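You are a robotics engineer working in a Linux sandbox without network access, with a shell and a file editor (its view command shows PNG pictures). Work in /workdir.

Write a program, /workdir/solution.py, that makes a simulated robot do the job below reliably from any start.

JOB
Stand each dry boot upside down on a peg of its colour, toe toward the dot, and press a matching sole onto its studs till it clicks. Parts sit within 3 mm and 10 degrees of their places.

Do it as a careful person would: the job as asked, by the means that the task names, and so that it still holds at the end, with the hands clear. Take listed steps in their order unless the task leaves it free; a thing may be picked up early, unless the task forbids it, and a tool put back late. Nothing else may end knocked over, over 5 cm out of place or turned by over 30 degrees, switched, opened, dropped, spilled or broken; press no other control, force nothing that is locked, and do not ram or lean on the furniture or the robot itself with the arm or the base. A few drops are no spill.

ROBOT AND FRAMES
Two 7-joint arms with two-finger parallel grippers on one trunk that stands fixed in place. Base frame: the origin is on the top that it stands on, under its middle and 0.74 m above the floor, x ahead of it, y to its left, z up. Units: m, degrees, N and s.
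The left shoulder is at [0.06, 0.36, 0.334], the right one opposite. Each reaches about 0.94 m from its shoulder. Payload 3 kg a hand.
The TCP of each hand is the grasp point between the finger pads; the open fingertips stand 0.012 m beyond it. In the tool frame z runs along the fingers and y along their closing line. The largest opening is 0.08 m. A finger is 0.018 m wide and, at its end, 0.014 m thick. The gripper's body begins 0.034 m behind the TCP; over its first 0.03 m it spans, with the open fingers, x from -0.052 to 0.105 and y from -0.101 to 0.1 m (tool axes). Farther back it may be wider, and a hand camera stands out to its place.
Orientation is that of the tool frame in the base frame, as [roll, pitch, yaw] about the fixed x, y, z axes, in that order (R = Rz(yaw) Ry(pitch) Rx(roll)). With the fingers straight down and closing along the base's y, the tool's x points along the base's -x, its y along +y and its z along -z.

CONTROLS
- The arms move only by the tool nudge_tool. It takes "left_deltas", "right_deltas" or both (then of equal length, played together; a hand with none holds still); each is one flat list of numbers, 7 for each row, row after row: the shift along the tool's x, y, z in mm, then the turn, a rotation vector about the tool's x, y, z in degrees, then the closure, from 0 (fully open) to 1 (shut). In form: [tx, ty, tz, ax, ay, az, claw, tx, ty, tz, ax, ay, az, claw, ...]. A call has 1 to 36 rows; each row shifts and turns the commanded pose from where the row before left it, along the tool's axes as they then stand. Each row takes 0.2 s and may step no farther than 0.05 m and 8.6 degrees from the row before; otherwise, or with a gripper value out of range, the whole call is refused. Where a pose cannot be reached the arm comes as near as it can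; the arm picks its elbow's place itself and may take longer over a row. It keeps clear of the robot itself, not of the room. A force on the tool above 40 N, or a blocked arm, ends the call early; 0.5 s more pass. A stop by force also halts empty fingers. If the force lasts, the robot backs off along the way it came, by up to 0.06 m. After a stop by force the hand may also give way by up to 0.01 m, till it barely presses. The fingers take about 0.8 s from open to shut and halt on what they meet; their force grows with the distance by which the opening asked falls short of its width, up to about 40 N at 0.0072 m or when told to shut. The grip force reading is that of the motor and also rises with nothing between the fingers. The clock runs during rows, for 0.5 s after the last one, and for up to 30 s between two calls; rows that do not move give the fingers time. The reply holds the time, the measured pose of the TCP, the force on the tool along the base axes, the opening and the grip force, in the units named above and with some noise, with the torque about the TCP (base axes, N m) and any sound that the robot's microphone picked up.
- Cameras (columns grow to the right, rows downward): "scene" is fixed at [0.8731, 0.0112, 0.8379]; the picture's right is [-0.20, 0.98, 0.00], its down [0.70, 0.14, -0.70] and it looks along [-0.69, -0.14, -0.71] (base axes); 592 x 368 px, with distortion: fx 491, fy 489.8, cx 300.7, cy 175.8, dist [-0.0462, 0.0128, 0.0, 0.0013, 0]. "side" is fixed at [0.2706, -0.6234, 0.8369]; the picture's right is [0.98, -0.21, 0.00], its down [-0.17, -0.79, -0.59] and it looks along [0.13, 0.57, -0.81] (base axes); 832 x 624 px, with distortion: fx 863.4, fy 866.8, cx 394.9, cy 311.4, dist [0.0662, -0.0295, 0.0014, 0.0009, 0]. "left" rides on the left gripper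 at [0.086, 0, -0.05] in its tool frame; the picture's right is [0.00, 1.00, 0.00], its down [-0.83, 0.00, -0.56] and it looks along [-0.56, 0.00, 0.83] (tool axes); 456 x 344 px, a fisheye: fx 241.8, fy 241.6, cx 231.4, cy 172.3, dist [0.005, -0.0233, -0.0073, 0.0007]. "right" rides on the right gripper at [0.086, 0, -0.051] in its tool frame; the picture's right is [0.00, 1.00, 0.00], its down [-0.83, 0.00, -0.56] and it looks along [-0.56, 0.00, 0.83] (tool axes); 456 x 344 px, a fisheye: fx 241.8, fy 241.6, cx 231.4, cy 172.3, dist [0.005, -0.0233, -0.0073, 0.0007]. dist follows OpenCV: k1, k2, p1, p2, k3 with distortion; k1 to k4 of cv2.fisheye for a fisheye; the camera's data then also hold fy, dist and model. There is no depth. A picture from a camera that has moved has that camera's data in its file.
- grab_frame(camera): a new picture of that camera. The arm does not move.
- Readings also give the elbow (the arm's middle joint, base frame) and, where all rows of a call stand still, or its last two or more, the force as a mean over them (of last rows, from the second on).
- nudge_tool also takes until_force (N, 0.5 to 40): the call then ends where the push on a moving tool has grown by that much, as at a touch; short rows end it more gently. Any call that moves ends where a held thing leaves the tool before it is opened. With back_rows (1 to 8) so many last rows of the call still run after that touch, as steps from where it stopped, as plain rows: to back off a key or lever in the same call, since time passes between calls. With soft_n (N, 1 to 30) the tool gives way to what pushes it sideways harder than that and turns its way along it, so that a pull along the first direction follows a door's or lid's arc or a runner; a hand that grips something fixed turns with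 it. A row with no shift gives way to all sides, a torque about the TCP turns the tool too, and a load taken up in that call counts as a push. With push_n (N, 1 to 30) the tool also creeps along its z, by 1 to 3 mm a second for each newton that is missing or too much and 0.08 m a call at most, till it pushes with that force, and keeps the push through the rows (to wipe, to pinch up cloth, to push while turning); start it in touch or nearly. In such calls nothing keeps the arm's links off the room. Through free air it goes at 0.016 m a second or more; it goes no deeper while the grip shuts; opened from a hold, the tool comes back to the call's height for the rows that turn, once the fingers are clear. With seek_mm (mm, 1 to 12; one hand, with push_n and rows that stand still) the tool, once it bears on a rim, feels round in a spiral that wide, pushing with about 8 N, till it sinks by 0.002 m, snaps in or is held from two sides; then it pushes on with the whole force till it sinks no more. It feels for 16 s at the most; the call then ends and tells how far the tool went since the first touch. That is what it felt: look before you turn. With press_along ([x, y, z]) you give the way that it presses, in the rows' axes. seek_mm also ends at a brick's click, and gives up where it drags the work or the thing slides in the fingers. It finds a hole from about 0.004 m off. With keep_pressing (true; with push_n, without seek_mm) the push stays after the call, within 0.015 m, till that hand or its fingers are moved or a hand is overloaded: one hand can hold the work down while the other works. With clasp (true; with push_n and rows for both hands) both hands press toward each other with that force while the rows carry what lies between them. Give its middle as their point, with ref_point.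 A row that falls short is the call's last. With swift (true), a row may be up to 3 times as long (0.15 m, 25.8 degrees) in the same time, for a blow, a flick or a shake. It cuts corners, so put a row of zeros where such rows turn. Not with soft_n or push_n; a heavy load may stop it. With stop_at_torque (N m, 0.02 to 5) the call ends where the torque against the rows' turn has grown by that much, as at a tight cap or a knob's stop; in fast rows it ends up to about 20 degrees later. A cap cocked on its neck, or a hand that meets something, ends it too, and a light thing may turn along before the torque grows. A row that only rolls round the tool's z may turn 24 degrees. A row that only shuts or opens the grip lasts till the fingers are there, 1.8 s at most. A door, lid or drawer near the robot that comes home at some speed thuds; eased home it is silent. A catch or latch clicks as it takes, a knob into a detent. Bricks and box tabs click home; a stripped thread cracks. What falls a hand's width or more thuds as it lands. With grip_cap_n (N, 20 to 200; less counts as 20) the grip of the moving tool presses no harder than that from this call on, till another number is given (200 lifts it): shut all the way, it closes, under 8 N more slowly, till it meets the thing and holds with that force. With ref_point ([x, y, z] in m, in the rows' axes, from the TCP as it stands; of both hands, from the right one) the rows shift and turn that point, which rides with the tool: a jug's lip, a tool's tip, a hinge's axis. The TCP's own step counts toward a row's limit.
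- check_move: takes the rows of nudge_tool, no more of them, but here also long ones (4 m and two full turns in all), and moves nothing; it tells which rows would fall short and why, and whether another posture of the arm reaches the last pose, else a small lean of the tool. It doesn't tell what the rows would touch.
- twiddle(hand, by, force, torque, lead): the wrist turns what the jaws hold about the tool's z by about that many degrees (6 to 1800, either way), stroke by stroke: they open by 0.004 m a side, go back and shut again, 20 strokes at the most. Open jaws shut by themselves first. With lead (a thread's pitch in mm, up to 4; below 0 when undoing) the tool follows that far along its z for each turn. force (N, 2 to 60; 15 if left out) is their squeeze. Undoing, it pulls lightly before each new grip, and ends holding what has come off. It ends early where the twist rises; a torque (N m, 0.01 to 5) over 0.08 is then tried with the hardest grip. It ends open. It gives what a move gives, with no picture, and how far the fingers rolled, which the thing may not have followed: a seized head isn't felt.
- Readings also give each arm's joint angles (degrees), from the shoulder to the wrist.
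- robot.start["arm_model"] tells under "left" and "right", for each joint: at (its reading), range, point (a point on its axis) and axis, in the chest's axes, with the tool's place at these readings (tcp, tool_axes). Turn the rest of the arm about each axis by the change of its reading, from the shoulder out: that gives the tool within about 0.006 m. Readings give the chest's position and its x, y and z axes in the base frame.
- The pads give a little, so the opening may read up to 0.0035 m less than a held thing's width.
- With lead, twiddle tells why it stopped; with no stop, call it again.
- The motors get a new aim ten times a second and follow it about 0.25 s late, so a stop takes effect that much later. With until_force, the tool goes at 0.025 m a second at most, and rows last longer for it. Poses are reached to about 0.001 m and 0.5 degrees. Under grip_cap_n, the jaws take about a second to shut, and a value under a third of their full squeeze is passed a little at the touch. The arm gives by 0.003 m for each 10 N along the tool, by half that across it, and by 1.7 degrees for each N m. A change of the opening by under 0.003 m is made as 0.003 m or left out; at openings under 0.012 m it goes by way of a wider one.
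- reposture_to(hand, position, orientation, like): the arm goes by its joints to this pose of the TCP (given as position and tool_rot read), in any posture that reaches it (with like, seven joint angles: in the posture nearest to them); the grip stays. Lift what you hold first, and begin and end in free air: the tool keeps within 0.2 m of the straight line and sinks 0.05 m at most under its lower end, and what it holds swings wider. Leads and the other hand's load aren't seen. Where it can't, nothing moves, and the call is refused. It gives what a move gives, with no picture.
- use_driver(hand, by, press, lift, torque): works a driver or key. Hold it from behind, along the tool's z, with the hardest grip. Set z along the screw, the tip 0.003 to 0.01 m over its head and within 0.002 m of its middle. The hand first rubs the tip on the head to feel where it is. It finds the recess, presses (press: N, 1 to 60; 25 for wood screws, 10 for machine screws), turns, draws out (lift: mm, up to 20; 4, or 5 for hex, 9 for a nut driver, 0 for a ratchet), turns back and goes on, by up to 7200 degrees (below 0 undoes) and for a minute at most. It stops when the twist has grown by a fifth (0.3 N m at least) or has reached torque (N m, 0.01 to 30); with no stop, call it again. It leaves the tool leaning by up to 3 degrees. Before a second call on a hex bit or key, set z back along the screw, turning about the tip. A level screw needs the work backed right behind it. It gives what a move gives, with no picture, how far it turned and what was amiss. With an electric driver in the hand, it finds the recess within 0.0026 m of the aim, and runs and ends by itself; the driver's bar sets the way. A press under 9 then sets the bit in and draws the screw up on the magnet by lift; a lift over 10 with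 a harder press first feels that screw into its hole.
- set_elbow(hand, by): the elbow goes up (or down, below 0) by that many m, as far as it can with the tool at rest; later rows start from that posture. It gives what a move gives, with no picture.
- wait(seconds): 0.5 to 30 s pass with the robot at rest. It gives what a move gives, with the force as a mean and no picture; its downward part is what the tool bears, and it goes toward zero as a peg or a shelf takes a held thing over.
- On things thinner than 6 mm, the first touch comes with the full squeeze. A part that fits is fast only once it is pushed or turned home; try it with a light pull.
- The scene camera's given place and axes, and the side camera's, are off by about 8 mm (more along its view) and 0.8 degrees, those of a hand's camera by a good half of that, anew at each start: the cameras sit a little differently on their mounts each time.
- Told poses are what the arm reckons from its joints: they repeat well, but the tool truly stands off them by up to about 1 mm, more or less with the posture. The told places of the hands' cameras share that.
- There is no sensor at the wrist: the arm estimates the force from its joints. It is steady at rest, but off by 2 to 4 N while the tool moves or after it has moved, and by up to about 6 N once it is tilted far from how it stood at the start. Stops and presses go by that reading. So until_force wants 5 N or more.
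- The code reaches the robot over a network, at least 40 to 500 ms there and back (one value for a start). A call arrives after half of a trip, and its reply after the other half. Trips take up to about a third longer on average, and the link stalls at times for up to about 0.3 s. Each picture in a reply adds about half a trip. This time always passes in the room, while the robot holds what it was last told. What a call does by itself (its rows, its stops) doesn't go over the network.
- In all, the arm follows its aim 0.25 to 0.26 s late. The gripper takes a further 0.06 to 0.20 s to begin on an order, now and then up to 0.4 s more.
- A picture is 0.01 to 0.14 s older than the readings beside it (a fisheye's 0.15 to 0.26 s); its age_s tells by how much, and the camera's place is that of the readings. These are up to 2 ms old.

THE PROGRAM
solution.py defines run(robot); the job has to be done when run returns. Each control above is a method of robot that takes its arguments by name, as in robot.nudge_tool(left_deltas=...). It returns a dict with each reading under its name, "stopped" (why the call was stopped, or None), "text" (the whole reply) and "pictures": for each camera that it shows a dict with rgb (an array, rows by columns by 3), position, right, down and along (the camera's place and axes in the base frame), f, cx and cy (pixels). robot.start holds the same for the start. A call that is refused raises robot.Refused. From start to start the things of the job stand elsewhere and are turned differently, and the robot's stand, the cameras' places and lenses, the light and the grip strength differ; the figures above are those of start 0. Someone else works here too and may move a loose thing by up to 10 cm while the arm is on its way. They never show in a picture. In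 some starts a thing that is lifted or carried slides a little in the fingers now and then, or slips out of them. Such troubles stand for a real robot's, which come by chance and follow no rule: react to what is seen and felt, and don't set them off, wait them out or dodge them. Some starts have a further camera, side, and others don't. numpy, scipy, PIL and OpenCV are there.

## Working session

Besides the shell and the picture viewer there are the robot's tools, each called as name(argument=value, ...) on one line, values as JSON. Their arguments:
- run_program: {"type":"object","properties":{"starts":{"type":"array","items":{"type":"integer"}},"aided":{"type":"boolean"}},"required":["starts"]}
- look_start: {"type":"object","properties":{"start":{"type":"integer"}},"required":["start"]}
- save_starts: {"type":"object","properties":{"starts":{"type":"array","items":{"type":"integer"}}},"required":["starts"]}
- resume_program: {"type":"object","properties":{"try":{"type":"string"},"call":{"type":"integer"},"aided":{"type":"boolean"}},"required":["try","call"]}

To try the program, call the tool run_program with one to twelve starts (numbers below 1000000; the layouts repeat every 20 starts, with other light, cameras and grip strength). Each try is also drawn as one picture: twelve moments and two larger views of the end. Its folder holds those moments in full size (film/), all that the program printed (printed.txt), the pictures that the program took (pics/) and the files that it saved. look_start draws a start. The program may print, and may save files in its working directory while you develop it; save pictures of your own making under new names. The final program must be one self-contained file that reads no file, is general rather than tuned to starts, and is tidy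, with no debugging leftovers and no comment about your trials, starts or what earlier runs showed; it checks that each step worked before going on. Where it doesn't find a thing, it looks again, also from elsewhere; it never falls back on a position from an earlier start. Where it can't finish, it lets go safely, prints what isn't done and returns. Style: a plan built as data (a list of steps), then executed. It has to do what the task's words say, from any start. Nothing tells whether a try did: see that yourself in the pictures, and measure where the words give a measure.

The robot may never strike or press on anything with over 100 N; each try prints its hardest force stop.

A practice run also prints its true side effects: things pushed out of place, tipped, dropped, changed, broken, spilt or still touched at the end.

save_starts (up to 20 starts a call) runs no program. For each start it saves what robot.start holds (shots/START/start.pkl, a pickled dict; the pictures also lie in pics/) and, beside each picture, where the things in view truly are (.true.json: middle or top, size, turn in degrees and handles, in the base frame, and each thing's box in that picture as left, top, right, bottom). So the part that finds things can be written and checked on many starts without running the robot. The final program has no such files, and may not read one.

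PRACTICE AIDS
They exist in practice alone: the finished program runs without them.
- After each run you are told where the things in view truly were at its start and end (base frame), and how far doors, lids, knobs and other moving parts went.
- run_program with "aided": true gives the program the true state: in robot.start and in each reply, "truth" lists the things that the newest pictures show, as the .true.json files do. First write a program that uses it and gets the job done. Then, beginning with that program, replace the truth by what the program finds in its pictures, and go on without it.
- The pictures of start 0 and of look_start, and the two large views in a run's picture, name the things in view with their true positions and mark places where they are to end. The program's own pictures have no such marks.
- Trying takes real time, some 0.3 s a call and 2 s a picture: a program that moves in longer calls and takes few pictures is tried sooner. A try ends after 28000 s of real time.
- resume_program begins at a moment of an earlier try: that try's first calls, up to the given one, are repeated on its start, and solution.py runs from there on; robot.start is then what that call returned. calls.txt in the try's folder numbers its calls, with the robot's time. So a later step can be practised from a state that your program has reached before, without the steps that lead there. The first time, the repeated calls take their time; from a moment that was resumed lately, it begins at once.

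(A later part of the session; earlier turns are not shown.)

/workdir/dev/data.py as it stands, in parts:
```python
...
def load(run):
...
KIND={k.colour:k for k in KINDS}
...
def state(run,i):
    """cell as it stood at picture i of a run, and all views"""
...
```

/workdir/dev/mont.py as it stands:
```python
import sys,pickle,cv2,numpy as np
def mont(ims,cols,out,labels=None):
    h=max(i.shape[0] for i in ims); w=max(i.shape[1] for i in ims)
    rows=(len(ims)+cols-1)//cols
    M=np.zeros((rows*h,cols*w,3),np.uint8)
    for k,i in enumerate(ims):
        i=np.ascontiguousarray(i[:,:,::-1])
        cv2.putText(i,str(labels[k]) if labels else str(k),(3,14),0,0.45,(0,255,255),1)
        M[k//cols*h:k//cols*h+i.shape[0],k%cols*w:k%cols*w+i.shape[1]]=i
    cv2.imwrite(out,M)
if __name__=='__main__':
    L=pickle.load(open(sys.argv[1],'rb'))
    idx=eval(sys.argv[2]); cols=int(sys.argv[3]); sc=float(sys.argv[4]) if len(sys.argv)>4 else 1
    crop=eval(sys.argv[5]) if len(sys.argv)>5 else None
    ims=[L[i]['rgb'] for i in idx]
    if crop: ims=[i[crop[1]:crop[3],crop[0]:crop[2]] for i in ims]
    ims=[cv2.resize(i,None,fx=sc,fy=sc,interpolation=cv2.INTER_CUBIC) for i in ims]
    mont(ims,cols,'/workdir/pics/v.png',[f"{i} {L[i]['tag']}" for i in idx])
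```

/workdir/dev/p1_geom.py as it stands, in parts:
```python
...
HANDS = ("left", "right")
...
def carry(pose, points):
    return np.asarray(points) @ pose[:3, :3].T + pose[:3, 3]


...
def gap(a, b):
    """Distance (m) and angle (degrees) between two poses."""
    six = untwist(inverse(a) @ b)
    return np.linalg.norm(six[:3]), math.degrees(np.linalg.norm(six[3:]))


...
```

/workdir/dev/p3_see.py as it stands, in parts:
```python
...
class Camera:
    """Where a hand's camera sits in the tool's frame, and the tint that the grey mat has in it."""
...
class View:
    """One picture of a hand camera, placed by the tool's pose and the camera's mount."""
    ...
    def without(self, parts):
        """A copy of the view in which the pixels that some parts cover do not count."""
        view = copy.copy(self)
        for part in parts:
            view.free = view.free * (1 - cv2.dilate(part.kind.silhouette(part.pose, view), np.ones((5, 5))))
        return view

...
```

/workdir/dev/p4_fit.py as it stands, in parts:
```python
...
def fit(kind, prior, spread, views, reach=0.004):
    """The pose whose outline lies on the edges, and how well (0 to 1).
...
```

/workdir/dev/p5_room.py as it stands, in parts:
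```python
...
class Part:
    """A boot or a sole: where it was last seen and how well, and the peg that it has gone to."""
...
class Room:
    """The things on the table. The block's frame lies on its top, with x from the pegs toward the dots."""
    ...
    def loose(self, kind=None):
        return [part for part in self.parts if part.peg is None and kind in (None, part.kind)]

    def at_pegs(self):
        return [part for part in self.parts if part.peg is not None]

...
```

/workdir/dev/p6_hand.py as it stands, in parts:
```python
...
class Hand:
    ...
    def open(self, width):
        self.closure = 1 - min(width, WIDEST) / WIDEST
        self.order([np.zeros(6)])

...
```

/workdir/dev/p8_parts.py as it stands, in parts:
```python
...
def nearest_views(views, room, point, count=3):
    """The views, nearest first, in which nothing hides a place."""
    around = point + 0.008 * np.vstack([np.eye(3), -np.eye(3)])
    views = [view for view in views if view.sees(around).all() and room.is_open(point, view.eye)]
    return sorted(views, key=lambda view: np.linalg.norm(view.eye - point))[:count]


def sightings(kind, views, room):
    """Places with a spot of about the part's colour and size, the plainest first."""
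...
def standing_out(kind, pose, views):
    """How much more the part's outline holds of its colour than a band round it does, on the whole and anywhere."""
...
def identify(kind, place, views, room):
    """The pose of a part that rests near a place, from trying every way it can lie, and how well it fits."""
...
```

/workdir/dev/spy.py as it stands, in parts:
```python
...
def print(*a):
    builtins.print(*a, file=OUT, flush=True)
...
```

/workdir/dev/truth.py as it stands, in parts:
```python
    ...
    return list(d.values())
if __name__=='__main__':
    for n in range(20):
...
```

```bash
cd /workdir && sed -n 1,270p dev/p10_job.py
```

```text
# ---------------------------------------------------------------- looking

ALL_ROUND = ((180, 62, 0.2), (120, 86, 0.17), (70, 64, 0.18), (0, 88, 0.16), (0, 62, 0.19), (-60, 75, 0.17))
FROM_THE_FRONT = ((180, 58, 0.22), (140, 62, 0.22), (90, 80, 0.22))


def overview(cell):
    """Pictures of the whole table from both hands, each time from other places."""
    swing, views = (0, 40, -40)[cell.overviews % 3], []
    cell.overviews += 1
    for hand in cell.hands:
        if not hand.part and hand.opening < 0.07:
            hand.open(WIDEST)
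        for x, y, azimuth, elevation in ((0.42, 0.25, 130, 70), (0.20, 0.25, 180, 50), (0.25, 0.04, 180, 60), (0.25, 0.0, 70, 65)):
            views += hand.view([viewpoint(np.array([x, y * hand.side, 0]), 0.34, (azimuth + swing + more) * -hand.side, elevation)
                                for more in (0, 25, -25, 50, -50)])
    return views


def block_views(hand, ways):
    middle = hand.cell.room.block[:3, 3]
    return [view for azimuth, elevation, distance in ways for view in hand.view(
        [viewpoint(middle, distance + back, (azimuth + more) * -hand.side, elevation)
         for back in (0, 0.05) for more in (0, 20, -20, 40, -40)])]


def set_up(cell):
    """Find the mat and the block, fit each camera's mount on the block's marks, and find the parts."""
    room = cell.room
    room.block = None
    views = overview(cell)
    for hand in cell.hands:
        balance(hand.camera, [view for view in views if view.camera is hand.camera])
    room.mat, guesses = find_mat(views), rough_blocks(views)
    room.block, blocks = guesses[0], []
    for hand in cell.hands[::-1]:
        close, fits = block_views(hand, ALL_ROUND), []
        for guess in guesses:
            hand.camera.mount = hand.camera.told_mount
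            block, shares = fit_marks(guess, close, camera=hand.camera)
            fits.append((shares.mean(), block, hand.camera.mount))
        share, block, hand.camera.mount = max(fits, key=lambda option: option[0])
        TRACE("cal", hand.name, len(close), round(share, 2), block[:3, 3] * 1000)
        if share < 0.6 or len(close) < 4:
            raise Trouble(f"the {hand.name} camera did not see the block's marks well")
        guesses, room.colours = [block], peg_colours(block, close)
        blocks.append(block)
        views += close
    room.block = frame(blocks[1][:3, :3], np.r_[(blocks[0][:2, 3] + blocks[1][:2, 3]) / 2, BLOCK_TOP])
    room.mat = find_mat(views)
    take_stock(room, views)


def track_block(room, views):
    """Follow the block by the marks that no part hides; tells how well each of them was seen."""
    block, shares = fit_marks(room.block, [view.without(room.at_pegs()) for view in views], yaw_spread=2.0)
    TRACE("marks", shares.round(2), (block[:3, 3] - room.block[:3, 3]) * 1000, round(heading(block[:3, 0]), 1))
    if shares.sum() > 0.8:
        room.move_block(block)
    return shares


def measure(room, part, views):
    """Measure a part at its peg; tells how far (m, degrees) it is off its place."""
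    place, peg = room.place_for(part.kind, part.peg), room.peg(part.peg)
    pose, quality = fit(part.kind, place, (2, 2, 2, 4, 4, 6), views)
    if quality < SURE:
        starts = [peg @ frame(turn(Z, yaw)) @ inverse(peg) @ place for yaw in (15, -15, 30, -30)]
        turned = max((fit(part.kind, start, (2, 2, 2, 4, 4, 6), views) for start in starts), key=lambda option: option[1])
        pose, quality = turned if turned[1] > quality + 0.1 else (pose, quality)
    TRACE("in place", part.kind.name, round(quality, 2), untwist(inverse(place) @ pose) * [1000, 1000, 1000, 57.3, 57.3, 57.3])
    if quality < 0.35:
        return math.inf, math.inf
    part.pose = pose
    return gap(place, pose)


def is_in_place(room, part, views):
    return np.all(np.less(measure(room, part, views), (0.004, 8)))


def find_block_again(cell):
    """Search the table for the block, and count the boots that no longer stand well on it as loose."""
    room = cell.room
    views = overview(cell)
    guesses = sorted(rough_blocks(views), key=lambda guess: gap(guess, room.block)[1])
    room.move_block(guesses[0])
    close = block_views(min(cell.hands, key=lambda hand: bool(hand.part)), FROM_THE_FRONT)
    block, shares = max((fit_marks(guess, close) for guess in guesses), key=lambda option: option[1].sum())
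    TRACE("block again", shares, block[:3, 3] * 1000)
    if shares.sum() < 1.5:
        raise Moved("the block's marks were not seen")
    room.move_block(block)
    room.mat = find_mat(views + close)
    for part in room.tops():
        if part.kind.is_boot and not is_in_place(room, part, close):
            room.parts.remove(part)
    take_stock(room, views + close)


def inspect(cell, place):
    """Two close pictures of a place from different sides, by the hand that gets at it best."""
    def sight(pose):
        return unit(carry(pose, CAMERA_IN_TOOL) - place)

    poses = [viewpoint(place, distance, azimuth, elevation)
             for distance in (0.15, 0.2, 0.25) for elevation in (60, 78, 45, 100) for azimuth in range(0, 360, 30)]
    poses, views = [pose for pose in poses if cell.room.is_open(place, carry(pose, CAMERA_IN_TOOL))], []
    for _ in range(4):
        options = [(hand.best_view(poses, dislike=0.7), hand) for hand in cell.hands]
        options = [option for option in options if option[0]]
        if not options:
            break
        (_, taken, _), hand = max(options, key=lambda option: option[0][0])
        if hand.opening < 0.02:
            hand.open(0.04)
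        views += hand.view([taken])
        if len(nearest_views(views, cell.room, place)) > 1:
            break
        poses = [pose for pose in poses if sight(pose) @ sight(taken) < math.cos(math.radians(22))]
    return views


def locate(cell, kind):
    """A loose part of a kind, just seen from close by; those that were tried in vain come last."""
    room = cell.room

    def promise(part):
        tries = sum(np.linalg.norm(part.middle - place) < 0.02 for place in cell.tried)
        return part.quality - np.linalg.norm(part.middle - room.mat[:3, 3]) - 0.3 * tries

    for search in range(4):
        if search:
            take_stock(room, overview(cell))
        for _ in range(4):
            if not room.loose(kind):
                break
            guess = max(room.loose(kind), key=promise)
            take_stock(room, inspect(cell, guess.middle), guess)
            there = [part for part in room.loose(kind) if np.linalg.norm(part.middle - guess.middle) < NEAR]
            best = max(there, key=lambda part: part.quality, default=None)
            sure = best and best.quality > SURE + 0.08 - 0.05 * search
            room.parts = [part for part in room.parts if part not in there or sure and part is best]
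            if sure:
                cell.tried.append(best.middle)
                return best
            TRACE("not at", kind.name, guess.middle, best and round(best.quality, 2))
    raise Trouble(f"no loose {kind.name} was found")


# ---------------------------------------------------------------- taking up, handing over, putting down


def pick_up(pick, part):
    """Take a last look at a part, grip it and lift it."""
    hand, grip, kind = pick.hand, pick.grip, part.kind
    hand.other.park()
    hand.open(grip.width + 2 * PLAY)
    tool = part.pose @ grip.pose
    top = hand.planner().follow([above(tool)], pick.joints)
    views = hand.view([above(tool)], pick.joints) if top and np.abs(top[1][0] - pick.joints).max() < 60 else []
    hand.go(backed(tool, 0.04), pick.joints)
    views.append(hand.look())
    flat = not kind.is_boot and part.pose[2, 2] > 0.9999
    spread = spread_at_rest(part.pose, 2, 0.7, 0.1 if flat else 2, 4)
    pose, quality = fit(kind, part.pose, spread, views)
    stays = gap(pose, fit(kind, pose, spread, views[-1:])[0])[0] < 0.002 and standing_out(kind, pose, views[-1:]) > 0.15
    TRACE("pick", len(views), round(quality, 2), round(standing_out(kind, pose, views[-1:]), 2), untwist(inverse(part.pose) @ pose) * [1000, 1000, 1000, 57.3, 57.3, 57.3])
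    if quality < 0.4 or not stays or gap(pose, part.pose)[0] > 0.005:
        raise Trouble(f"the {kind.name} does not lie as it did")
    part.pose, tool = pose, pose @ grip.pose
    turned, better = (pose, 0) if kind.is_boot else fit(kind, likes(kind, pose)[3], spread, views)
    TRACE("turned", round(better, 2))
    if better > quality + 0.03:
        part.pose, grip = turned, grip._replace(pose=inverse(turned) @ tool)
    sunk = np.clip(0.0008 - hand.planner(skip=[part]).hand_clearance(tool), 0, 0.0015)
    hand.settle(backed(tool, 0.012), 0.001)
    hand.settle(shifted(tool, sunk * Z), 0.0005, 0.006)
    hand.take(part, grip)
    hand.move(shifted(hand.pose, 0.06 * Z), 0.012)
    check_hold(hand, hand.look())


def check_hold(hand, view):
    """See how the part lies in the fingers, and take note if it has slid; a part that has slid far is a trouble."""
    kind, before = hand.part.kind, view.tool @ hand.hold
    closing = hand.hold[1, :3] ** 2
    spread = np.r_[2 - 1.7 * closing, 1.5 + 4.5 * closing]
    pose, quality = fit(kind, before, spread, [view])
    TRACE("hold", hand.name, kind.name, round(quality, 2), untwist(inverse(before) @ pose) * [1000, 1000, 1000, 57.3, 57.3, 57.3])
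    if quality > SURE and np.all(np.less(gap(before, pose), (0.0017, 3.5) if kind.is_boot else (0.0007, 1.2))):
        return
    starts = [view.tool @ frame(turn(Y, tilt)) @ hand.hold for tilt in (0, 12, -12, 25, -25)]
    pose, quality = max((fit(kind, start, 2.5 * spread, [view], 0.007) for start in starts), key=lambda option: option[1])
    pose, quality = fit(kind, pose, spread, [view])
    TRACE("SLID", round(quality, 2), untwist(inverse(before) @ pose) * [1000, 1000, 1000, 57.3, 57.3, 57.3])
    if quality > LIKELY:
        hand.hold = inverse(view.tool) @ pose
    if quality < 0.4 or np.any(np.greater(gap(hand.hold, inverse(hand.grip.pose)), (0.006, 12))):
        raise Trouble(f"the {kind.name} has slid in the {hand.name} hand")


def hand_over(giver):
    """Pass the held part to the other hand, which takes it by its final grip."""
    taker, part = giver.other, giver.part
    kind, grip = part.kind, final_grip(part.kind)
    meeting = plan_meeting(giver, kind, giver.hold, giver.grip_width)
    if not meeting:
        raise Trouble("no place was found to hand the part over")
    pose, giver_joints, taker_joints = meeting
    giver.go(pose @ inverse(giver.hold), giver_joints)
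    taker.open(grip.width + 3 * PLAY)
    check_hold(giver, giver.look())
    part.pose = giver.pose @ giver.hold
    views, planner = [], taker.planner()
    for tool in (above(part.pose @ grip.pose, 0.07), backed(part.pose @ grip.pose, 0.05)):
        reached = planner.follow([tool], taker_joints, pull=3)
        if reached:
            taker.go(tool, reached[1][0])
            views.append(taker.look())
    before = part.pose
    part.pose, quality = fit(kind, part.pose, (3, 3, 3, 5, 5, 5), views)
    TRACE("meet", len(views), round(quality, 2), untwist(inverse(before) @ part.pose) * [1000, 1000, 1000, 57.3, 57.3, 57.3], before[:3, 3])
    if quality < 0.38 or not reached:
        raise Trouble(f"the {kind.name} was not seen well in the {giver.name} hand")
    taker.settle(backed(part.pose @ grip.pose, 0.02), 0.001)
    taker.settle(part.pose @ grip.pose, 0.0006, 0.006)
    taker.take(part, grip)
    giver.release()
    giver.move(backed(giver.pose, 0.06), 0.012)
    check_hold(taker, taker.look())


def put_down(hand, pegs=()):
    """Lay the held part on a free place of the mat."""
    hand.other.park()
    found = plan_put_down(hand, hand.part.kind, hand.hold, hand.grip_width, pegs)
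    if not found:
        raise Trouble(f"no place was found for the {hand.part.kind.name}")
    tool, joints = found
    hand.go(shifted(tool, 0.06 * Z), joints)
    let_go(hand, tool)


def let_go(hand, tool):
    """Lower the hand to a pose, or till it touches, open the fingers and draw back."""
    hand.move(shifted(tool, 0.008 * Z), 0.005, until_force=8) or hand.move(tool, 0.002, until_force=6)
    hand.cell.room.parts.append(hand.release())
    hand.move(backed(hand.pose, 0.04), 0.012)


def draw_out(drag, part):
    """Press a fingertip on a sole and draw it along the table."""
    hand, rows = drag.hand, math.ceil(np.linalg.norm(drag.shift) / 0.004)
    pressing = dict(push_n=7, press_along=(-drag.tool[2, :3]).tolist())
    hand.other.park()
    hand.shut(200)
    hand.go(backed(drag.tool, 0.04), drag.joints)
    hand.settle(shifted(drag.tool, 0.008 * Z), 0.001, 0.006)
    if not hand.order(STILL, **pressing):
        hand.order([np.r_[1000 * drag.shift @ drag.tool[:3, :3] / rows, 0, 0, 0]] * rows, until_force=20, **pressing)
    part.pose = shifted(part.pose, (hand.pose - drag.tool)[:3, 3] * [1, 1, 0])
    hand.move(shifted(hand.pose, 0.04 * Z), 0.008)


def bring_out(cell, part, pegs):
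    """Lay a part that lies awkwardly onto the mat, or first draw it out of a place too tight for a grip."""
    picks = plan_picks(cell.hands, part, all_grips(part.kind), 3)
    pick = next((pick for pick in picks if plan_put_down(pick.hand, part.kind, inverse(pick.grip.pose), pick.grip.width)), None)
    drag = None if pick and pick.merit > FAIR_MERIT - 5 else plan_drag(cell, part, pick.merit + 8 if pick else 0)
```

```bash
cd /workdir && sed -n 270,540p dev/p10_job.py
```

```text
    drag = None if pick and pick.merit > FAIR_MERIT - 5 else plan_drag(cell, part, pick.merit + 8 if pick else 0)
    TRACE("bring out", pick and (pick.hand.name, round(pick.merit), round(pick.grip.cost), pick.grip.width), drag and (drag.hand.name, round(drag.merit), drag.shift))
    if drag:
        draw_out(drag, part)
    elif pick:
        pick_up(pick, part)
        put_down(pick.hand, pegs)
    else:
        raise Trouble(f"neither hand gets at the {part.kind.name}")


def fetch(cell, kind, pegs):
    """Get a loose part into a hand that can bring it to one of the pegs; returns that hand and peg."""
    if any(hand.part for hand in cell.hands):
        raise Trouble("a hand is not free")
    for least in [FAIR_MERIT] * 3 + [0] * 3:
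        part = locate(cell, kind)
        plan = plan_fetch(cell, part, pegs, least)
        TRACE("plan", kind.name, round(part.quality, 2), part.middle, part.pose[2, :3], plan and (plan[0].hand.name, round(plan[0].merit), round(plan[0].grip.cost), plan[1:]))
        if not plan:
            bring_out(cell, part, pegs)
            continue
        pick, handed, peg = plan
        hand = pick.hand.other if handed else pick.hand
        pick_up(pick, part)
        if handed:
            hand_over(pick.hand)
        if kind.is_boot or not handed and np.allclose(hand.grip.pose, final_grip(kind).pose):
            return hand, peg
        put_down(hand, pegs)
    raise Trouble(f"the {kind.name} could not be brought into a good grip")


# ---------------------------------------------------------------- the job's steps

STILL = [np.zeros(6)] * 8


def views_at_peg(hand, place, height):
    """Pictures from right over a peg and from the pose at which the held part hovers over its place."""
    hover = shifted(place, height * Z) @ inverse(hand.hold)
    reached = hand.planner_alone().follow([hover, shifted(hover, -0.01 * Z)], hand.joints, pull=0.05)
    if not reached:
        raise NoWay(f"the {hand.name} hand does not get to the peg")
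    hand.other.park()
    views = hand.view([above(hover, 0), above(hover, 0.03)], reached[1][0])
    hand.go(hover, reached[1][0])
    views.append(hand.look())
    check_hold(hand, views[-1])
    return views


def lower_onto_peg(hand, peg):
    """Lower the held boot over a peg; tells whether it went down to its seat."""
    room, kind = hand.cell.room, hand.part.kind
    views = views_at_peg(hand, room.place_for(kind, peg), 0.06)
    if track_block(room, views)[peg::4].sum() < 0.8:
        raise Moved("the block is not where it was")
    place = room.place_for(kind, peg)
    seat, entry = place @ inverse(hand.hold), PEG_TOP + kind.height - place[2, 3]
    hand.settle(shifted(seat, (entry + 0.005) * Z), 0.0004)
    hand.move(shifted(seat, -0.004 * Z), 0.002, until_force=6)
    TRACE("boot down", ((hand.pose[:3, 3] - seat[:3, 3]) * 1000), hand.reading("contact_force"))
    for feeling in ({}, {"seek_mm": 4}):
        if hand.pose[2, 3] > seat[2, 3] + 0.004:
            hand.order(STILL, push_n=8, **feeling)
            TRACE("BOOT PUSH", feeling, ((hand.pose[:3, 3] - seat[:3, 3]) * 1000), hand.reading("contact_force"))
    if hand.pose[2, 3] < seat[2, 3] + 0.005:
        hand.move(shifted(hand.pose, 0.001 * Z))
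        return True
    hand.move(shifted(hand.pose, 0.04 * Z), 0.006)
    return False


def leave_peg(hand, peg):
    """Let go of a part that sits at its peg, draw the hand back, and tell whether the part is in its place."""
    room, part = hand.cell.room, hand.release(0.0035)
    part.peg = peg
    room.parts.append(part)
    hand.move(shifted(hand.pose, 0.045 * Z), 0.008)
    views = [hand.look()] + hand.view([above(hand.pose, 0.01)], hand.joints)
    track_block(room, views)
    return is_in_place(room, part, views)


def stand_boot(cell, colour, count):
    """See to it that so many boots of a colour stand on their pegs."""
    room, kind = cell.room, BOOT_FOR[colour]
    while len(room.mounted(kind)) < count:
        hand, peg = fetch(cell, kind, [peg for peg in range(4) if room.colours[peg] == colour and peg not in room.mounted(kind)])
        if not any(lower_onto_peg(hand, peg) for _ in range(3)):
            raise Trouble(f"the {kind.name} does not go onto its peg")
        if not leave_peg(hand, peg):
            raise Moved(f"the {kind.name} does not stand on its peg")


def find_studs(boot, view):
    """The middles of a standing boot's two studs, from a picture taken over them; None if they are not seen."""
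    likeness, studs = 1 - view.likeness(boot.kind.colour), []
    for x in boot.kind.joints:
        centre = carry(boot.pose, [x, 0, -STUD / 2])
        for reach in (0.002, 0.001):
            rim = view.on_level(view.disc_edges(likeness, centre, 0.002, reach), centre[2])
            if len(rim) < 14:
                return None
            circle = least_squares(lambda c: np.linalg.norm(1000 * (rim - centre)[:, :2] - c[:2], axis=1) - c[2],
                                   [0, 0, 2], loss="cauchy", f_scale=0.2).x
            centre = centre + np.r_[circle[:2], 0] / 1000
        studs.append(centre)
    TRACE("studs", *(carry(inverse(boot.pose), studs)[:, :2] * 1000))
    span = np.linalg.norm(studs[1] - studs[0]) - np.ptp(boot.kind.joints)
    return studs if abs(span) < 0.001 else None


def set_on_studs(hand, boot):
    """Set the held sole on a boot's studs and press; tells whether it clicked."""
    cell, room, kind = hand.cell, hand.cell.room, hand.part.kind
    place = room.place_for(kind, boot.peg)
    views = views_at_peg(hand, place, 0.035)
    track_block(room, views)
    if not is_in_place(room, boot, views):
        raise Moved(f"the {boot.kind.name} is not where it was")
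    studs = find_studs(boot, views[0]) or carry(boot.pose, np.outer(boot.kind.joints, X) - STUD / 2 * Z)
    rot = turn(Z, heading(studs[1] - studs[0]))
    middle = np.r_[np.mean(studs, 0)[:2], place[2, 3]]
    seat = frame(rot, middle - rot @ (kind.joints.mean() * X)) @ inverse(hand.hold)

    def on_top():
        return hand.pose[2, 3] > seat[2, 3] + 0.8 * STUD

    hand.settle(shifted(seat, (STUD + 0.008) * Z), 0.001)
    hand.settle(shifted(seat, (STUD + 0.002) * Z), 0.00025)
    cell.clicked = False
    hand.order(STILL, push_n=7)
    TRACE("touch", ((hand.pose[:3, 3] - seat[:3, 3]) * 1000), hand.reading("contact_force"))
    if on_top():
        hand.order(STILL, push_n=12, seek_mm=3)
        TRACE("SEEK", ((hand.pose[:3, 3] - seat[:3, 3]) * 1000), hand.reading("contact_force"))
    for force in (13, 19, 25, 30, 30):
        if cell.clicked or on_top():
            break
        hand.order(STILL, push_n=force)
    TRACE("push", force, cell.clicked, ((hand.pose[:3, 3] - seat[:3, 3]) * 1000), hand.reading("contact_force"))
    if not cell.clicked:
        hand.move(shifted(seat, 0.035 * Z), 0.005)
    return cell.clicked


def press_sole(cell, colour, count):
    """See to it that so many boots of a colour have their soles."""
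    room, kind = cell.room, SOLE_FOR[colour]
    stand_boot(cell, colour, count)
    while len(room.mounted(kind)) < count:
        boots = room.mounted(BOOT_FOR[colour])
        hand, peg = fetch(cell, kind, [peg for peg in boots if peg not in room.mounted(kind)])
        if not any(set_on_studs(hand, boots[peg]) for _ in range(3)):
            raise Trouble(f"the {kind.name} does not click onto its boot")
        hand.move(shifted(room.place_for(kind, peg), 0.0005 * Z) @ inverse(hand.hold), 0.002)
        leave_peg(hand, peg)


def set_right(cell, sole):
    """Grip a sole that sits askew with its boot, turn it to its place and press it down."""
    room, grip = cell.room, final_grip(sole.kind)
    boot = room.mounted(BOOT_FOR[room.colours[sole.peg]])[sole.peg]
    picks = plan_picks(cell.hands, sole, [grip], beside=boot)
    if not picks:
        raise Trouble(f"neither hand gets at the {sole.kind.name} on its boot")
    hand, tool = picks[0].hand, sole.pose @ grip.pose
    hand.other.park()
    hand.open(grip.width + 2 * PLAY)
    hand.go(backed(tool, 0.04), picks[0].joints)
    hand.settle(tool, 0.0005, 0.006)
    hand.take(sole, grip)
    seat = room.place_for(sole.kind, sole.peg) @ inverse(hand.hold)
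    hand.move(shifted(seat, 0.001 * Z), 0.002, until_force=12)
    hand.order(STILL, push_n=25)
    hand.move(shifted(seat, 0.0005 * Z), 0.002)
    boot.pose = room.place_for(boot.kind, boot.peg)
    leave_peg(hand, sole.peg)


def check_work(cell):
    """Look the finished boots over, and set right those that have been turned."""
    room = cell.room
    views = block_views(cell.hands[0], FROM_THE_FRONT)
    if len(views) < 2:
        views += block_views(cell.hands[1], FROM_THE_FRONT)
    if track_block(room, views).sum() < 0.8:
        raise Moved("the block is not where it was")
    off = [part for part in room.tops() if not is_in_place(room, part, views)]
    for part in off:
        if not part.kind.is_boot and measure(room, part, views)[0] < 0.012:
            set_right(cell, part)
    if off:
        raise Trouble("not in place: " + ", ".join(part.kind.name for part in off))


def clear_hands(cell):
    """Lay down what the hands hold, and bring both arms out of the way."""
    with contextlib.suppress(Trouble):
        recover(cell)
    for hand in cell.hands:
        if hand.part:
            let_go(hand, shifted(hand.pose, -hand.part.kind.lowest(hand.pose @ hand.hold) * Z))
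    for hand in cell.hands:
        hand.park()


def recover(cell, moved=False):
    """Draw the hands back from what they are near, find the block if it was moved, and lay down what they hold."""
    for hand in cell.hands:
        here, behind = hand.planner().hand_clearance(np.array([hand.pose, backed(hand.pose, 0.04)]))
        if here < min(0.015, behind):
            hand.move(backed(hand.pose, 0.04), 0.008)
    if moved:
        find_block_again(cell)
    for hand in cell.hands:
        if hand.part:
            put_down(hand)


Step = collections.namedtuple("Step", "name action arguments")

SET_UP = Step("find the block and the parts", set_up, ())
PLAN = [Step(f"stand {colour} boot {count} on its peg", stand_boot, (colour, count))
        for colour in ("pink", "blue") for count in (1, 2)]
PLAN += [Step(f"press a sole onto {colour} boot {count}", press_sole, (colour, count))
         for colour in ("pink", "blue") for count in (1, 2)]
PLAN += [Step("check the work", check_work, ()), Step("clear the hands", clear_hands, ())]
SETBACKS = Trouble, ValueError, cv2.error


def carry_out(cell, step):
    """Try a step a few times, making ready again after each trouble; tells whether it got done."""
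    for hand in cell.hands:
        hand.shunned.clear()
    for _ in range(5):
        try:
            step.action(cell, *step.arguments)
            return True
        except SETBACKS as trouble:
            print(f"{step.name}: {trouble}")
            moved = isinstance(trouble, Moved)
        try:
            recover(cell, moved)
        except SETBACKS as trouble:
            print(f"while making ready again: {trouble}")
    return False


def run(robot):
    cell = Cell(robot)
    undone = [SET_UP] + PLAN
    if carry_out(cell, SET_UP):
        for _ in range(2):
            undone = [step for step in PLAN if not carry_out(cell, step)]
            if not undone:
                break
    print("not done: " + "; ".join(step.name for step in undone) if undone else "all done")
```

```bash
cd /workdir && cat dev/t17.py; ls runs | tail -20; grep -n "not at" runs/020_start*/trace.txt | grep -v start44 | head -40; grep -n "not at" runs/020_start44/trace.txt | head -5
```

```text
exec(open('/workdir/dev/data.py').read())
ims=[];lab=[]
for run,i,kind,place in (('020_start44',22,PINK,[0.32,-0.088,0.02]),('020_start154',22,PINK,[0.32,-0.139,0.02]),('020_start66',65,BLUE,[0.321,-0.157,0.022]),('020_start91',129,BLACK,[0.43,-0.19,0.01]),('020_start112',115,BLACK,[0.435,-0.046,0.008]),
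   ('020_start219',94,BROWN,[0.127,-0.045,0.004]),('020_start236',88,BROWN,[0.389,0.17,0.004]),('020_start247',97,BROWN,[0.204,-0.419,0.008]),('020_start247',119,BROWN,[0.204,-0.419,0.008])):
    cell,V=state(run,i-1); room=cell.room; place=np.array(place)
    room.parts=[p for p in room.parts if np.linalg.norm(p.middle-place)>0.035]
    lo=i-2 if not (run=='020_start236') else i-4
    views=[v.without(room.at_pegs()+room.loose(kind)) for v in V[lo:lo+2]]
    T=[(t['centre'],t['yaw'],t['tilt']) for v in V[lo:lo+2] for t in v.d['truth'] if kind.name in t['name'] and np.linalg.norm(place-t['centre'])<0.11]
    print(run,i,T[:1],[p.round(3).tolist() for p in sightings(kind,views,room)[:6]])
    for p in sightings(kind,views,room)[:5]:
        if np.linalg.norm(p-place)<0.04:
            seen=nearest_views(views,room,p)
            if not seen: print('  unseen'); continue
            pose,q=identify(kind,p,seen,room); print('  ',p,carry(pose,kind.middle),round(q,2),pose[2,:3],[round(float(standing_out(kind,pose,[v])),2) for v in seen])
            for v in seen:
                ims.append(draw(v,kind,pose,110,2)); lab.append(run[4:])
                c=v.project(carry(pose,kind.middle)); ims.append(cv2.resize(np.repeat(255*cv2.getRectSubPix(v.likeness(kind.colour).astype(np.float32),(110,110),tuple(map(float,c)))[...,None],3,2).astype(np.uint8),None,fx=2,fy=2)); lab.append('')
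            break
mont(ims,8,'/workdir/pics/v.png',lab)
017_start6
018_start0
018_start10
018_start15
018_start16
018_start19
018_start3
019_start16
020_start112
020_start133
020_start154
020_start177
020_start198
020_start21
020_start219
020_start236
020_start247
020_start44
020_start66
020_start91
runs/020_start112/trace.txt:22:  250 40 not at pink boot [ 0.382 -0.03   0.014] None
runs/020_start112/trace.txt:110:  812 115 not at black sole [ 0.435 -0.046  0.008] 0.57
runs/020_start154/trace.txt:3:  114 22 not at pink boot [ 0.32  -0.139  0.02 ] 0.52
runs/020_start219/trace.txt:6:  178 26 not at pink boot [ 0.319 -0.089  0.019] None
runs/020_start219/trace.txt:76:  826 94 not at brown sole [ 0.127 -0.045  0.004] None
runs/020_start236/trace.txt:74:  628 88 not at brown sole [0.389 0.17  0.004] 0.57
runs/020_start236/trace.txt:75:  628 88 not at brown sole [ 0.106 -0.532  0.01 ] None
runs/020_start247/trace.txt:88:  660 97 not at brown sole [ 0.204 -0.419  0.008] 0.54
runs/020_start247/trace.txt:89:  721 107 not at brown sole [ 0.205 -0.419  0.008] 0.53
runs/020_start247/trace.txt:93:  797 119 not at brown sole [ 0.204 -0.422  0.007] 0.57
runs/020_start66/trace.txt:45:  421 65 not at blue boot [ 0.321 -0.157  0.022] None
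runs/020_start91/trace.txt:113:  419 63 not at blue boot [0.273 0.03  0.063] None
runs/020_start91/trace.txt:192:  900 129 not at black sole [ 0.43 -0.19  0.01] 0.4
3:  120 22 not at pink boot [ 0.32  -0.088  0.02 ] 0.5
10:  179 28 not at pink boot [ 0.33  -0.09   0.037] 0.34
11:  236 38 not at pink boot [ 0.32  -0.087  0.02 ] 0.31
12:  293 48 not at pink boot [ 0.32  -0.088  0.02 ] 0.31
13:  350 58 not at pink boot [ 0.32  -0.088  0.02 ] 0.32
```

```bash
cd /workdir && grep -n -B12 -A12 "met something" runs/020_start112/trace.txt | cut -c1-220; grep -n -B8 -A6 "no place" runs/020_start21/trace.txt | head -40 | cut -c1-200; cat dev/t9.py
```

```text
104-  779 111 in place blue boot 0.61 [ 1.1  0.3  1.1  0.  -3.1  0.6]
105-  779 111 studs [-4.8 -0.3] [17.  -0.2]
106-  789 111 touch [ 0.3 -1.2  1.1] [-0.2, 0.3, 6.9]
107-  792 111 push 19 True [ 0.435 -0.717 -0.409] [1.3, 2.3, 13.0]
108-  800 113 marks [0.52 0.   0.54 0.84 0.   0.   0.14 0.3 ] [-0.148  0.006  0.124] 0.0
109-  800 113 in place black sole 0.82 [ 1.6 -0.  -0.2 -0.9  3.   1.1]
110-  812 115 not at black sole [ 0.435 -0.046  0.008] 0.57
111-  870 125 plan black sole 0.56 [ 0.432 -0.043  0.009] [0.12  0.021 0.993] None
112-  870 125 bring out ('right', 250, 9, 0.024) None
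113-  881 126 pick 1 0.63 0.49 [ 1.2  1.9  0.1 -0.3 -3.5  8.1]
114-  881 126 turned 0.54
115-   @ 885.5 call 576 nudge_tool stopped in row 2 (right hand): the force on the tool changed by as much as was asked; the commanded pose now lies on the row's line, as far along as the tool got None
116:press a sole onto blue boot 2: the right hand met something on its way
117-  895 128 plan black sole 0.75 [ 0.432 -0.045  0.012] [0.24  0.014 0.971] None
118-  895 128 bring out ('right', 251, 11, 0.024) None
119-  906 130 pick 2 0.79 0.41 [ 0.4 -0.3 -0.3 -1.5 -4.1  1.6]
120-  906 130 turned 0.54
121-  916 131 hold right black sole 0.91 [-0.51 -0.03  0.3  -0.6  -0.89  0.38]
122-  937 133 plan black sole 0.85 [ 0.379 -0.105  0.013] [0. 0. 1.] ('right', 266, 0, (False, 0))
123-  947 134 pick 1 0.78 0.53 [ 0.17 -0.2   0.48  0.    0.    0.04]
124-  947 134 turned 0.53
125-  956 135 hold right black sole 0.95 [-0.15  0.04  0.04  0.06 -0.22  0.06]
126-  966 137 hold right black sole 0.94 [ 0.04  0.   -0.01 -0.07 -0.29 -0.11]
127-  966 137 marks [0.   0.21 0.39 0.   0.   0.04 0.32 0.36] [-0.316 -0.679 -0.014] 0.5
128-  966 137 in place blue boot 0.57 [ 1.2  0.2  0.6  0.1 -4.   2.3]
40-  388 59 in place blue boot 0.56 [ 2.  -0.2  0.2 -0.5 -3.7 -1.6]
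41-  396 61 plan blue boot 0.76 [ 0.321 -0.257  0.021] [0.03  0.999 0.014] ('right', 253, 3, (True, 0))
42-  408 63 pick 2 0.67 0.9 [ 0.4 -1.2  0.3 -1.4  0.1 -1. ]
43-  408 63 turned 0
44-  417 64 hold right blue boot 0.71 [ 0.  -0.5  1.2 -1.   0.1  0.3]
45-  425 65 hold right blue boot 0.58 [-0.  -1.9  0.  -2.4 -0.4  0.1]
46-  425 65 SLID 0.62 [ -0.1  -7.5   0.7 -11.1  -1.    1.7]
47-stand blue boot 2 on its peg: the blue boot has slid in the right hand
48:while making ready again: no place was found for the blue boot
49-stand blue boot 2 on its peg: a hand is not free
50:while making ready again: no place was found for the blue boot
51-stand blue boot 2 on its peg: a hand is not free
52:while making ready again: no place was found for the blue boot
53-stand blue boot 2 on its peg: a hand is not free
54:while making ready again: no place was found for the blue boot
55-stand blue boot 2 on its peg: a hand is not free
56:while making ready again: no place was found for the blue boot
57-press a sole onto pink boot 1: a hand is not free
58:while making ready again: no place was found for the blue boot
59-press a sole onto pink boot 1: a hand is not free
60:while making ready again: no place was found for the blue boot
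61-press a sole onto pink boot 1: a hand is not free
62:while making ready again: no place was found for the blue boot
63-press a sole onto pink boot 1: a hand is not free
64:while making ready again: no place was found for the blue boot
65-press a sole onto pink boot 1: a hand is not free
66:while making ready again: no place was found for the blue boot
67-press a sole onto pink boot 2: a hand is not free
68:while making ready again: no place was found for the blue boot
69-press a sole onto pink boot 2: a hand is not free
70:while making ready again: no place was found for the blue boot
71-press a sole onto pink boot 2: a hand is not free
72:while making ready again: no place was found for the blue boot
73-press a sole onto pink boot 2: a hand is not free
74:while making ready again: no place was found for the blue boot
75-press a sole onto pink boot 2: a hand is not free
76:while making ready again: no place was found for the blue boot
77-press a sole onto blue boot 1: a hand is not free
78:while making ready again: no place was found for the blue boot
79-press a sole onto blue boot 1: a hand is not free
exec(open('/workdir/dev/data.py').read())
run=sys.argv[1]; a,b=int(sys.argv[2]),int(sys.argv[3])
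D=pickle.load(open(f'/workdir/runs/{run}/log.pkl','rb'))
n=0
for name,kw,r in D['calls']:
    if r is None: continue
    n+=1
    if a<=n<=b and name!='grab_frame':
        h=kw.get('hand') or ('left' if 'left_deltas' in kw else 'right' if 'right_deltas' in kw else sys.argv[4])
        print(n,r['t'],name,h,{k:(np.round(v,2) if k=='press_along' else v) for k,v in kw.items() if k in('push_n','until_force','press_along','seek_mm')},len(kw.get(h+'_deltas',[]))//7,r[h+'_position'],r[h+'_tool_rot'],r[h+'_contact_force'],r[h+'_moment'],r[h+'_opening'],r[h+'_joint angles'],(r['stopped'] or '')[:40])
```

```bash
cd /workdir && cat > dev/t18.py <<'EOF'
exec(open('/workdir/dev/data.py').read())
import re
cases=[]
for run in sorted(glob.glob('/workdir/runs/020_start*')):
    run=os.path.basename(run)
    lines=open(f'/workdir/runs/{run}/trace.txt').read().split('\n')
    cell,V=state(run,0)
    for l in lines:
        m=re.match(r'\s+\d+ (\d+) (plan|not at) (\w+) \w+ (?:[\d.]+ )?\[([^\]]*)\]',l)
        if not m: continue
        i=int(m[1])
        if i>=len(V): continue
        s=V[i-1].d['state']; place=np.array(m[4].split(),float)
        cases.append(dict(run=run,i=i,what=m[2],colour=m[3],place=place,state=s,pics=[{k:x for k,x in v.d.items() if k!='state'} for v in V[i-2:i]],mounts=[v.camera.told_mount for v in V[i-2:i]]))
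pickle.dump(cases,open('/workdir/dev/cases20.pkl','wb')); print(len(cases))
EOF
python3 dev/t18.py
cat > dev/t19.py <<'EOF'
exec(open('/workdir/dev/data.py').read())
cases=pickle.load(open('/workdir/dev/cases20.pkl','rb'))
def setup(c):
    s=c['state']; room=Room(); room.block,room.mat,room.colours=s['block'],s['mat'],s['colours']
    for col,pose,peg,q in s['parts']:
        p=Part(KIND[col],pose,q); p.peg=peg; room.parts.append(p)
    room.parts=[p for p in room.parts if np.linalg.norm(p.middle-c['place'])>0.035 or p.kind.colour!=c['colour']]
    views=[]
    for d in c['pics']:
        cam=Camera(s['cams'][HANDS.index(d['cam'])][0]); cam.white=s['cams'][HANDS.index(d['cam'])][1]
        v=View(d,d[d['cam']+'_pose'],d[d['cam']+'_opening'],cam); v.d=d; views.append(v)
    return room,views
if __name__=='__main__':
  for c in cases:
    room,views=setup(c); kind=KIND[c['colour']]
    views=[v.without(room.at_pegs()+room.loose(kind)) for v in views]
    for p in sightings(kind,views,room)[:5]:
        seen=nearest_views(views,room,p)
        if not seen: continue
        t0=time.time(); pose,q=identify(kind,p,seen,room); dt=time.time()-t0
        if q<0.25: continue
        mid=carry(pose,kind.middle)
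        T=[t for v in views for t in v.d['truth'] if kind.name in t['name'] and np.linalg.norm(mid-t['centre'])<0.02]
        each=[fit(kind,pose,(1,1,1,0.5,0.5,0.5),[v],0.002) for v in seen]
        print(c['run'][9:],c['i'],c['what'][:3],kind.colour,'near' if np.linalg.norm(mid-c['place'])<0.035 else 'far ',''.join(v.d['cam'][0] for v in seen),'q %.2f each %.2f so %.2f'%(q,np.mean([e[1] for e in each]),standing_out(kind,pose,seen)),'off',[round(1000*gap(pose,e[0])[0],1) for e in each],
          'tilt %.0f'%np.degrees(np.arccos(pose[2,2])),('T tilt %.0f d %.1f'%(T[0]['tilt'],1000*np.linalg.norm(mid-T[0]['centre']))) if T else 'FALSE','%.1fs'%dt)
EOF
python3 dev/t19.py > dev/o19.txt; grep -c . dev/o19.txt; grep FALSE dev/o19.txt; echo; grep near dev/o19.txt | sort -k8,8n | head -40
```

```text
152
156
133 76 pla brown far  r q 0.49 each 0.69 so 0.35 off [np.float64(0.2)] tilt 92 FALSE 0.2s
198 100 pla black far  l q 0.42 each 0.69 so 0.29 off [np.float64(0.4)] tilt 37 FALSE 0.2s
21 114 pla black far  l q 0.44 each 0.63 so 0.30 off [np.float64(0.2)] tilt 14 FALSE 0.2s
247 141 pla black far  l q 0.26 each 0.58 so 0.23 off [np.float64(0.1)] tilt 40 FALSE 0.2s

44 38 not pink near rr q 0.31 each 0.48 so 0.31 off [np.float64(0.1), np.float64(0.3)] tilt 91 T tilt 90 d 3.3 0.4s
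44 48 not pink near rr q 0.31 each 0.46 so 0.31 off [np.float64(0.2), np.float64(0.2)] tilt 90 T tilt 90 d 3.8 0.5s
44 58 not pink near rr q 0.32 each 0.46 so 0.31 off [np.float64(0.2), np.float64(0.2)] tilt 91 T tilt 90 d 3.3 0.4s
44 28 not pink near rr q 0.34 each 0.44 so 0.34 off [np.float64(0.3), np.float64(0.2)] tilt 87 T tilt 90 d 4.4 0.3s
91 129 not black near rr q 0.40 each 0.57 so 0.56 off [np.float64(0.3), np.float64(0.2)] tilt 79 T tilt 27 d 2.5 0.4s
44 22 not pink near lr q 0.50 each 0.75 so 0.93 off [np.float64(1.6), np.float64(0.4)] tilt 88 T tilt 93 d 3.3 0.3s
154 22 not pink near rl q 0.52 each 0.81 so 0.95 off [np.float64(0.4), np.float64(1.4)] tilt 88 T tilt 93 d 3.0 0.3s
247 107 not brown near rr q 0.53 each 0.81 so 0.87 off [np.float64(2.0), np.float64(0.3)] tilt 10 T tilt 0 d 3.0 0.4s
247 129 pla brown near rr q 0.54 each 0.92 so 0.85 off [np.float64(0.1), np.float64(2.5)] tilt 1 T tilt 0 d 3.1 0.4s
247 97 not brown near rr q 0.54 each 0.86 so 0.85 off [np.float64(2.0), np.float64(0.3)] tilt 12 T tilt 0 d 2.5 0.4s
247 117 pla brown near rr q 0.55 each 0.87 so 0.85 off [np.float64(0.4), np.float64(2.0)] tilt 12 T tilt 0 d 2.4 0.4s
112 125 pla black near rr q 0.56 each 0.61 so 0.52 off [np.float64(0.8), np.float64(0.3)] tilt 7 T tilt 19 d 3.7 0.4s
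112 115 not black near lr q 0.57 each 0.60 so 0.59 off [np.float64(0.2), np.float64(0.3)] tilt 7 T tilt 19 d 4.3 0.4s
236 88 not brown near ll q 0.57 each 0.72 so 0.83 off [np.float64(0.3), np.float64(0.2)] tilt 111 T tilt 18 d 1.7 0.4s
236 98 pla brown near ll q 0.57 each 0.73 so 0.86 off [np.float64(0.5), np.float64(0.2)] tilt 110 T tilt 18 d 2.0 0.5s
247 119 not brown near rr q 0.57 each 0.85 so 0.86 off [np.float64(0.5), np.float64(1.9)] tilt 11 T tilt 0 d 2.1 0.4s
154 41 pla pink near rl q 0.59 each 0.75 so 0.95 off [np.float64(0.6), np.float64(0.4)] tilt 93 T tilt 93 d 3.1 0.3s
44 24 pla pink near lr q 0.60 each 0.75 so 0.94 off [np.float64(0.4), np.float64(0.8)] tilt 91 T tilt 90 d 3.4 0.3s
247 22 pla pink near rr q 0.62 each 0.80 so 0.96 off [np.float64(0.3), np.float64(0.6)] tilt 87 T tilt 93 d 4.0 0.3s
154 106 pla black near rr q 0.63 each 0.73 so 0.56 off [np.float64(0.3), np.float64(0.4)] tilt 19 T tilt 24 d 2.6 0.4s
247 154 pla black near lr q 0.64 each 0.88 so 0.51 off [np.float64(0.4), np.float64(0.5)] tilt 1 T tilt 0 d 1.9 0.4s
236 117 pla black near lr q 0.65 each 0.87 so 0.53 off [np.float64(0.6), np.float64(0.5)] tilt 1 T tilt 0 d 2.8 0.6s
247 71 pla blue near rl q 0.66 each 0.73 so 0.93 off [np.float64(0.3), np.float64(0.3)] tilt 88 T tilt 93 d 4.3 0.3s
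198 35 pla pink near lr q 0.69 each 0.79 so 0.94 off [np.float64(0.2), np.float64(0.4)] tilt 92 T tilt 91 d 3.6 0.3s
198 22 pla pink near rr q 0.70 each 0.79 so 0.94 off [np.float64(0.4), np.float64(0.3)] tilt 87 T tilt 93 d 3.7 0.3s
247 58 pla blue near ll q 0.70 each 0.73 so 0.92 off [np.float64(0.1), np.float64(0.2)] tilt 90 T tilt 90 d 3.7 0.3s
177 22 pla pink near lr q 0.71 each 0.80 so 0.94 off [np.float64(0.2), np.float64(0.4)] tilt 88 T tilt 93 d 3.2 0.3s
198 61 pla blue near rr q 0.71 each 0.70 so 0.92 off [np.float64(0.1), np.float64(0.3)] tilt 88 T tilt 93 d 3.9 0.3s
91 139 pla black near rr q 0.71 each 0.79 so 0.54 off [np.float64(0.3), np.float64(0.8)] tilt 22 T tilt 27 d 3.5 0.4s
177 52 pla blue near rr q 0.72 each 0.73 so 0.91 off [np.float64(0.7), np.float64(0.2)] tilt 89 T tilt 90 d 4.2 0.5s
236 52 pla blue near rl q 0.72 each 0.73 so 0.94 off [np.float64(0.2), np.float64(0.2)] tilt 90 T tilt 90 d 4.9 0.3s
91 56 pla blue near ll q 0.72 each 0.76 so 0.93 off [np.float64(0.2), np.float64(0.2)] tilt 89 T tilt 90 d 3.7 0.3s
91 69 pla blue near rr q 0.72 each 0.78 so 0.93 off [np.float64(0.2), np.float64(0.2)] tilt 89 T tilt 90 d 4.3 0.3s
112 59 pla blue near ll q 0.73 each 0.74 so 0.94 off [np.float64(0.1), np.float64(0.1)] tilt 90 T tilt 90 d 3.8 0.5s
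133 52 pla blue near lr q 0.73 each 0.78 so 0.95 off [np.float64(0.3), np.float64(0.3)] tilt 85 T tilt 93 d 3.6 0.3s
66 67 pla blue near rr q 0.73 each 0.72 so 0.91 off [np.float64(0.1), np.float64(0.2)] tilt 88 T tilt 93 d 3.0 0.3s
154 24 pla pink near rr q 0.74 each 0.79 so 0.94 off [np.float64(0.3), np.float64(0.4)] tilt 88 T tilt 90 d 2.7 0.3s
177 35 pla pink near rr q 0.74 each 0.78 so 0.97 off [np.float64(0.3), np.float64(0.8)] tilt 91 T tilt 91 d 3.7 0.3s
198 48 pla blue near ll q 0.74 each 0.77 so 0.93 off [np.float64(0.2), np.float64(0.6)] tilt 89 T tilt 90 d 3.5 0.3s
21 48 pla blue near ll q 0.74 each 0.75 so 0.91 off [np.float64(0.2), np.float64(0.5)] tilt 90 T tilt 90 d 3.3 0.3s
```

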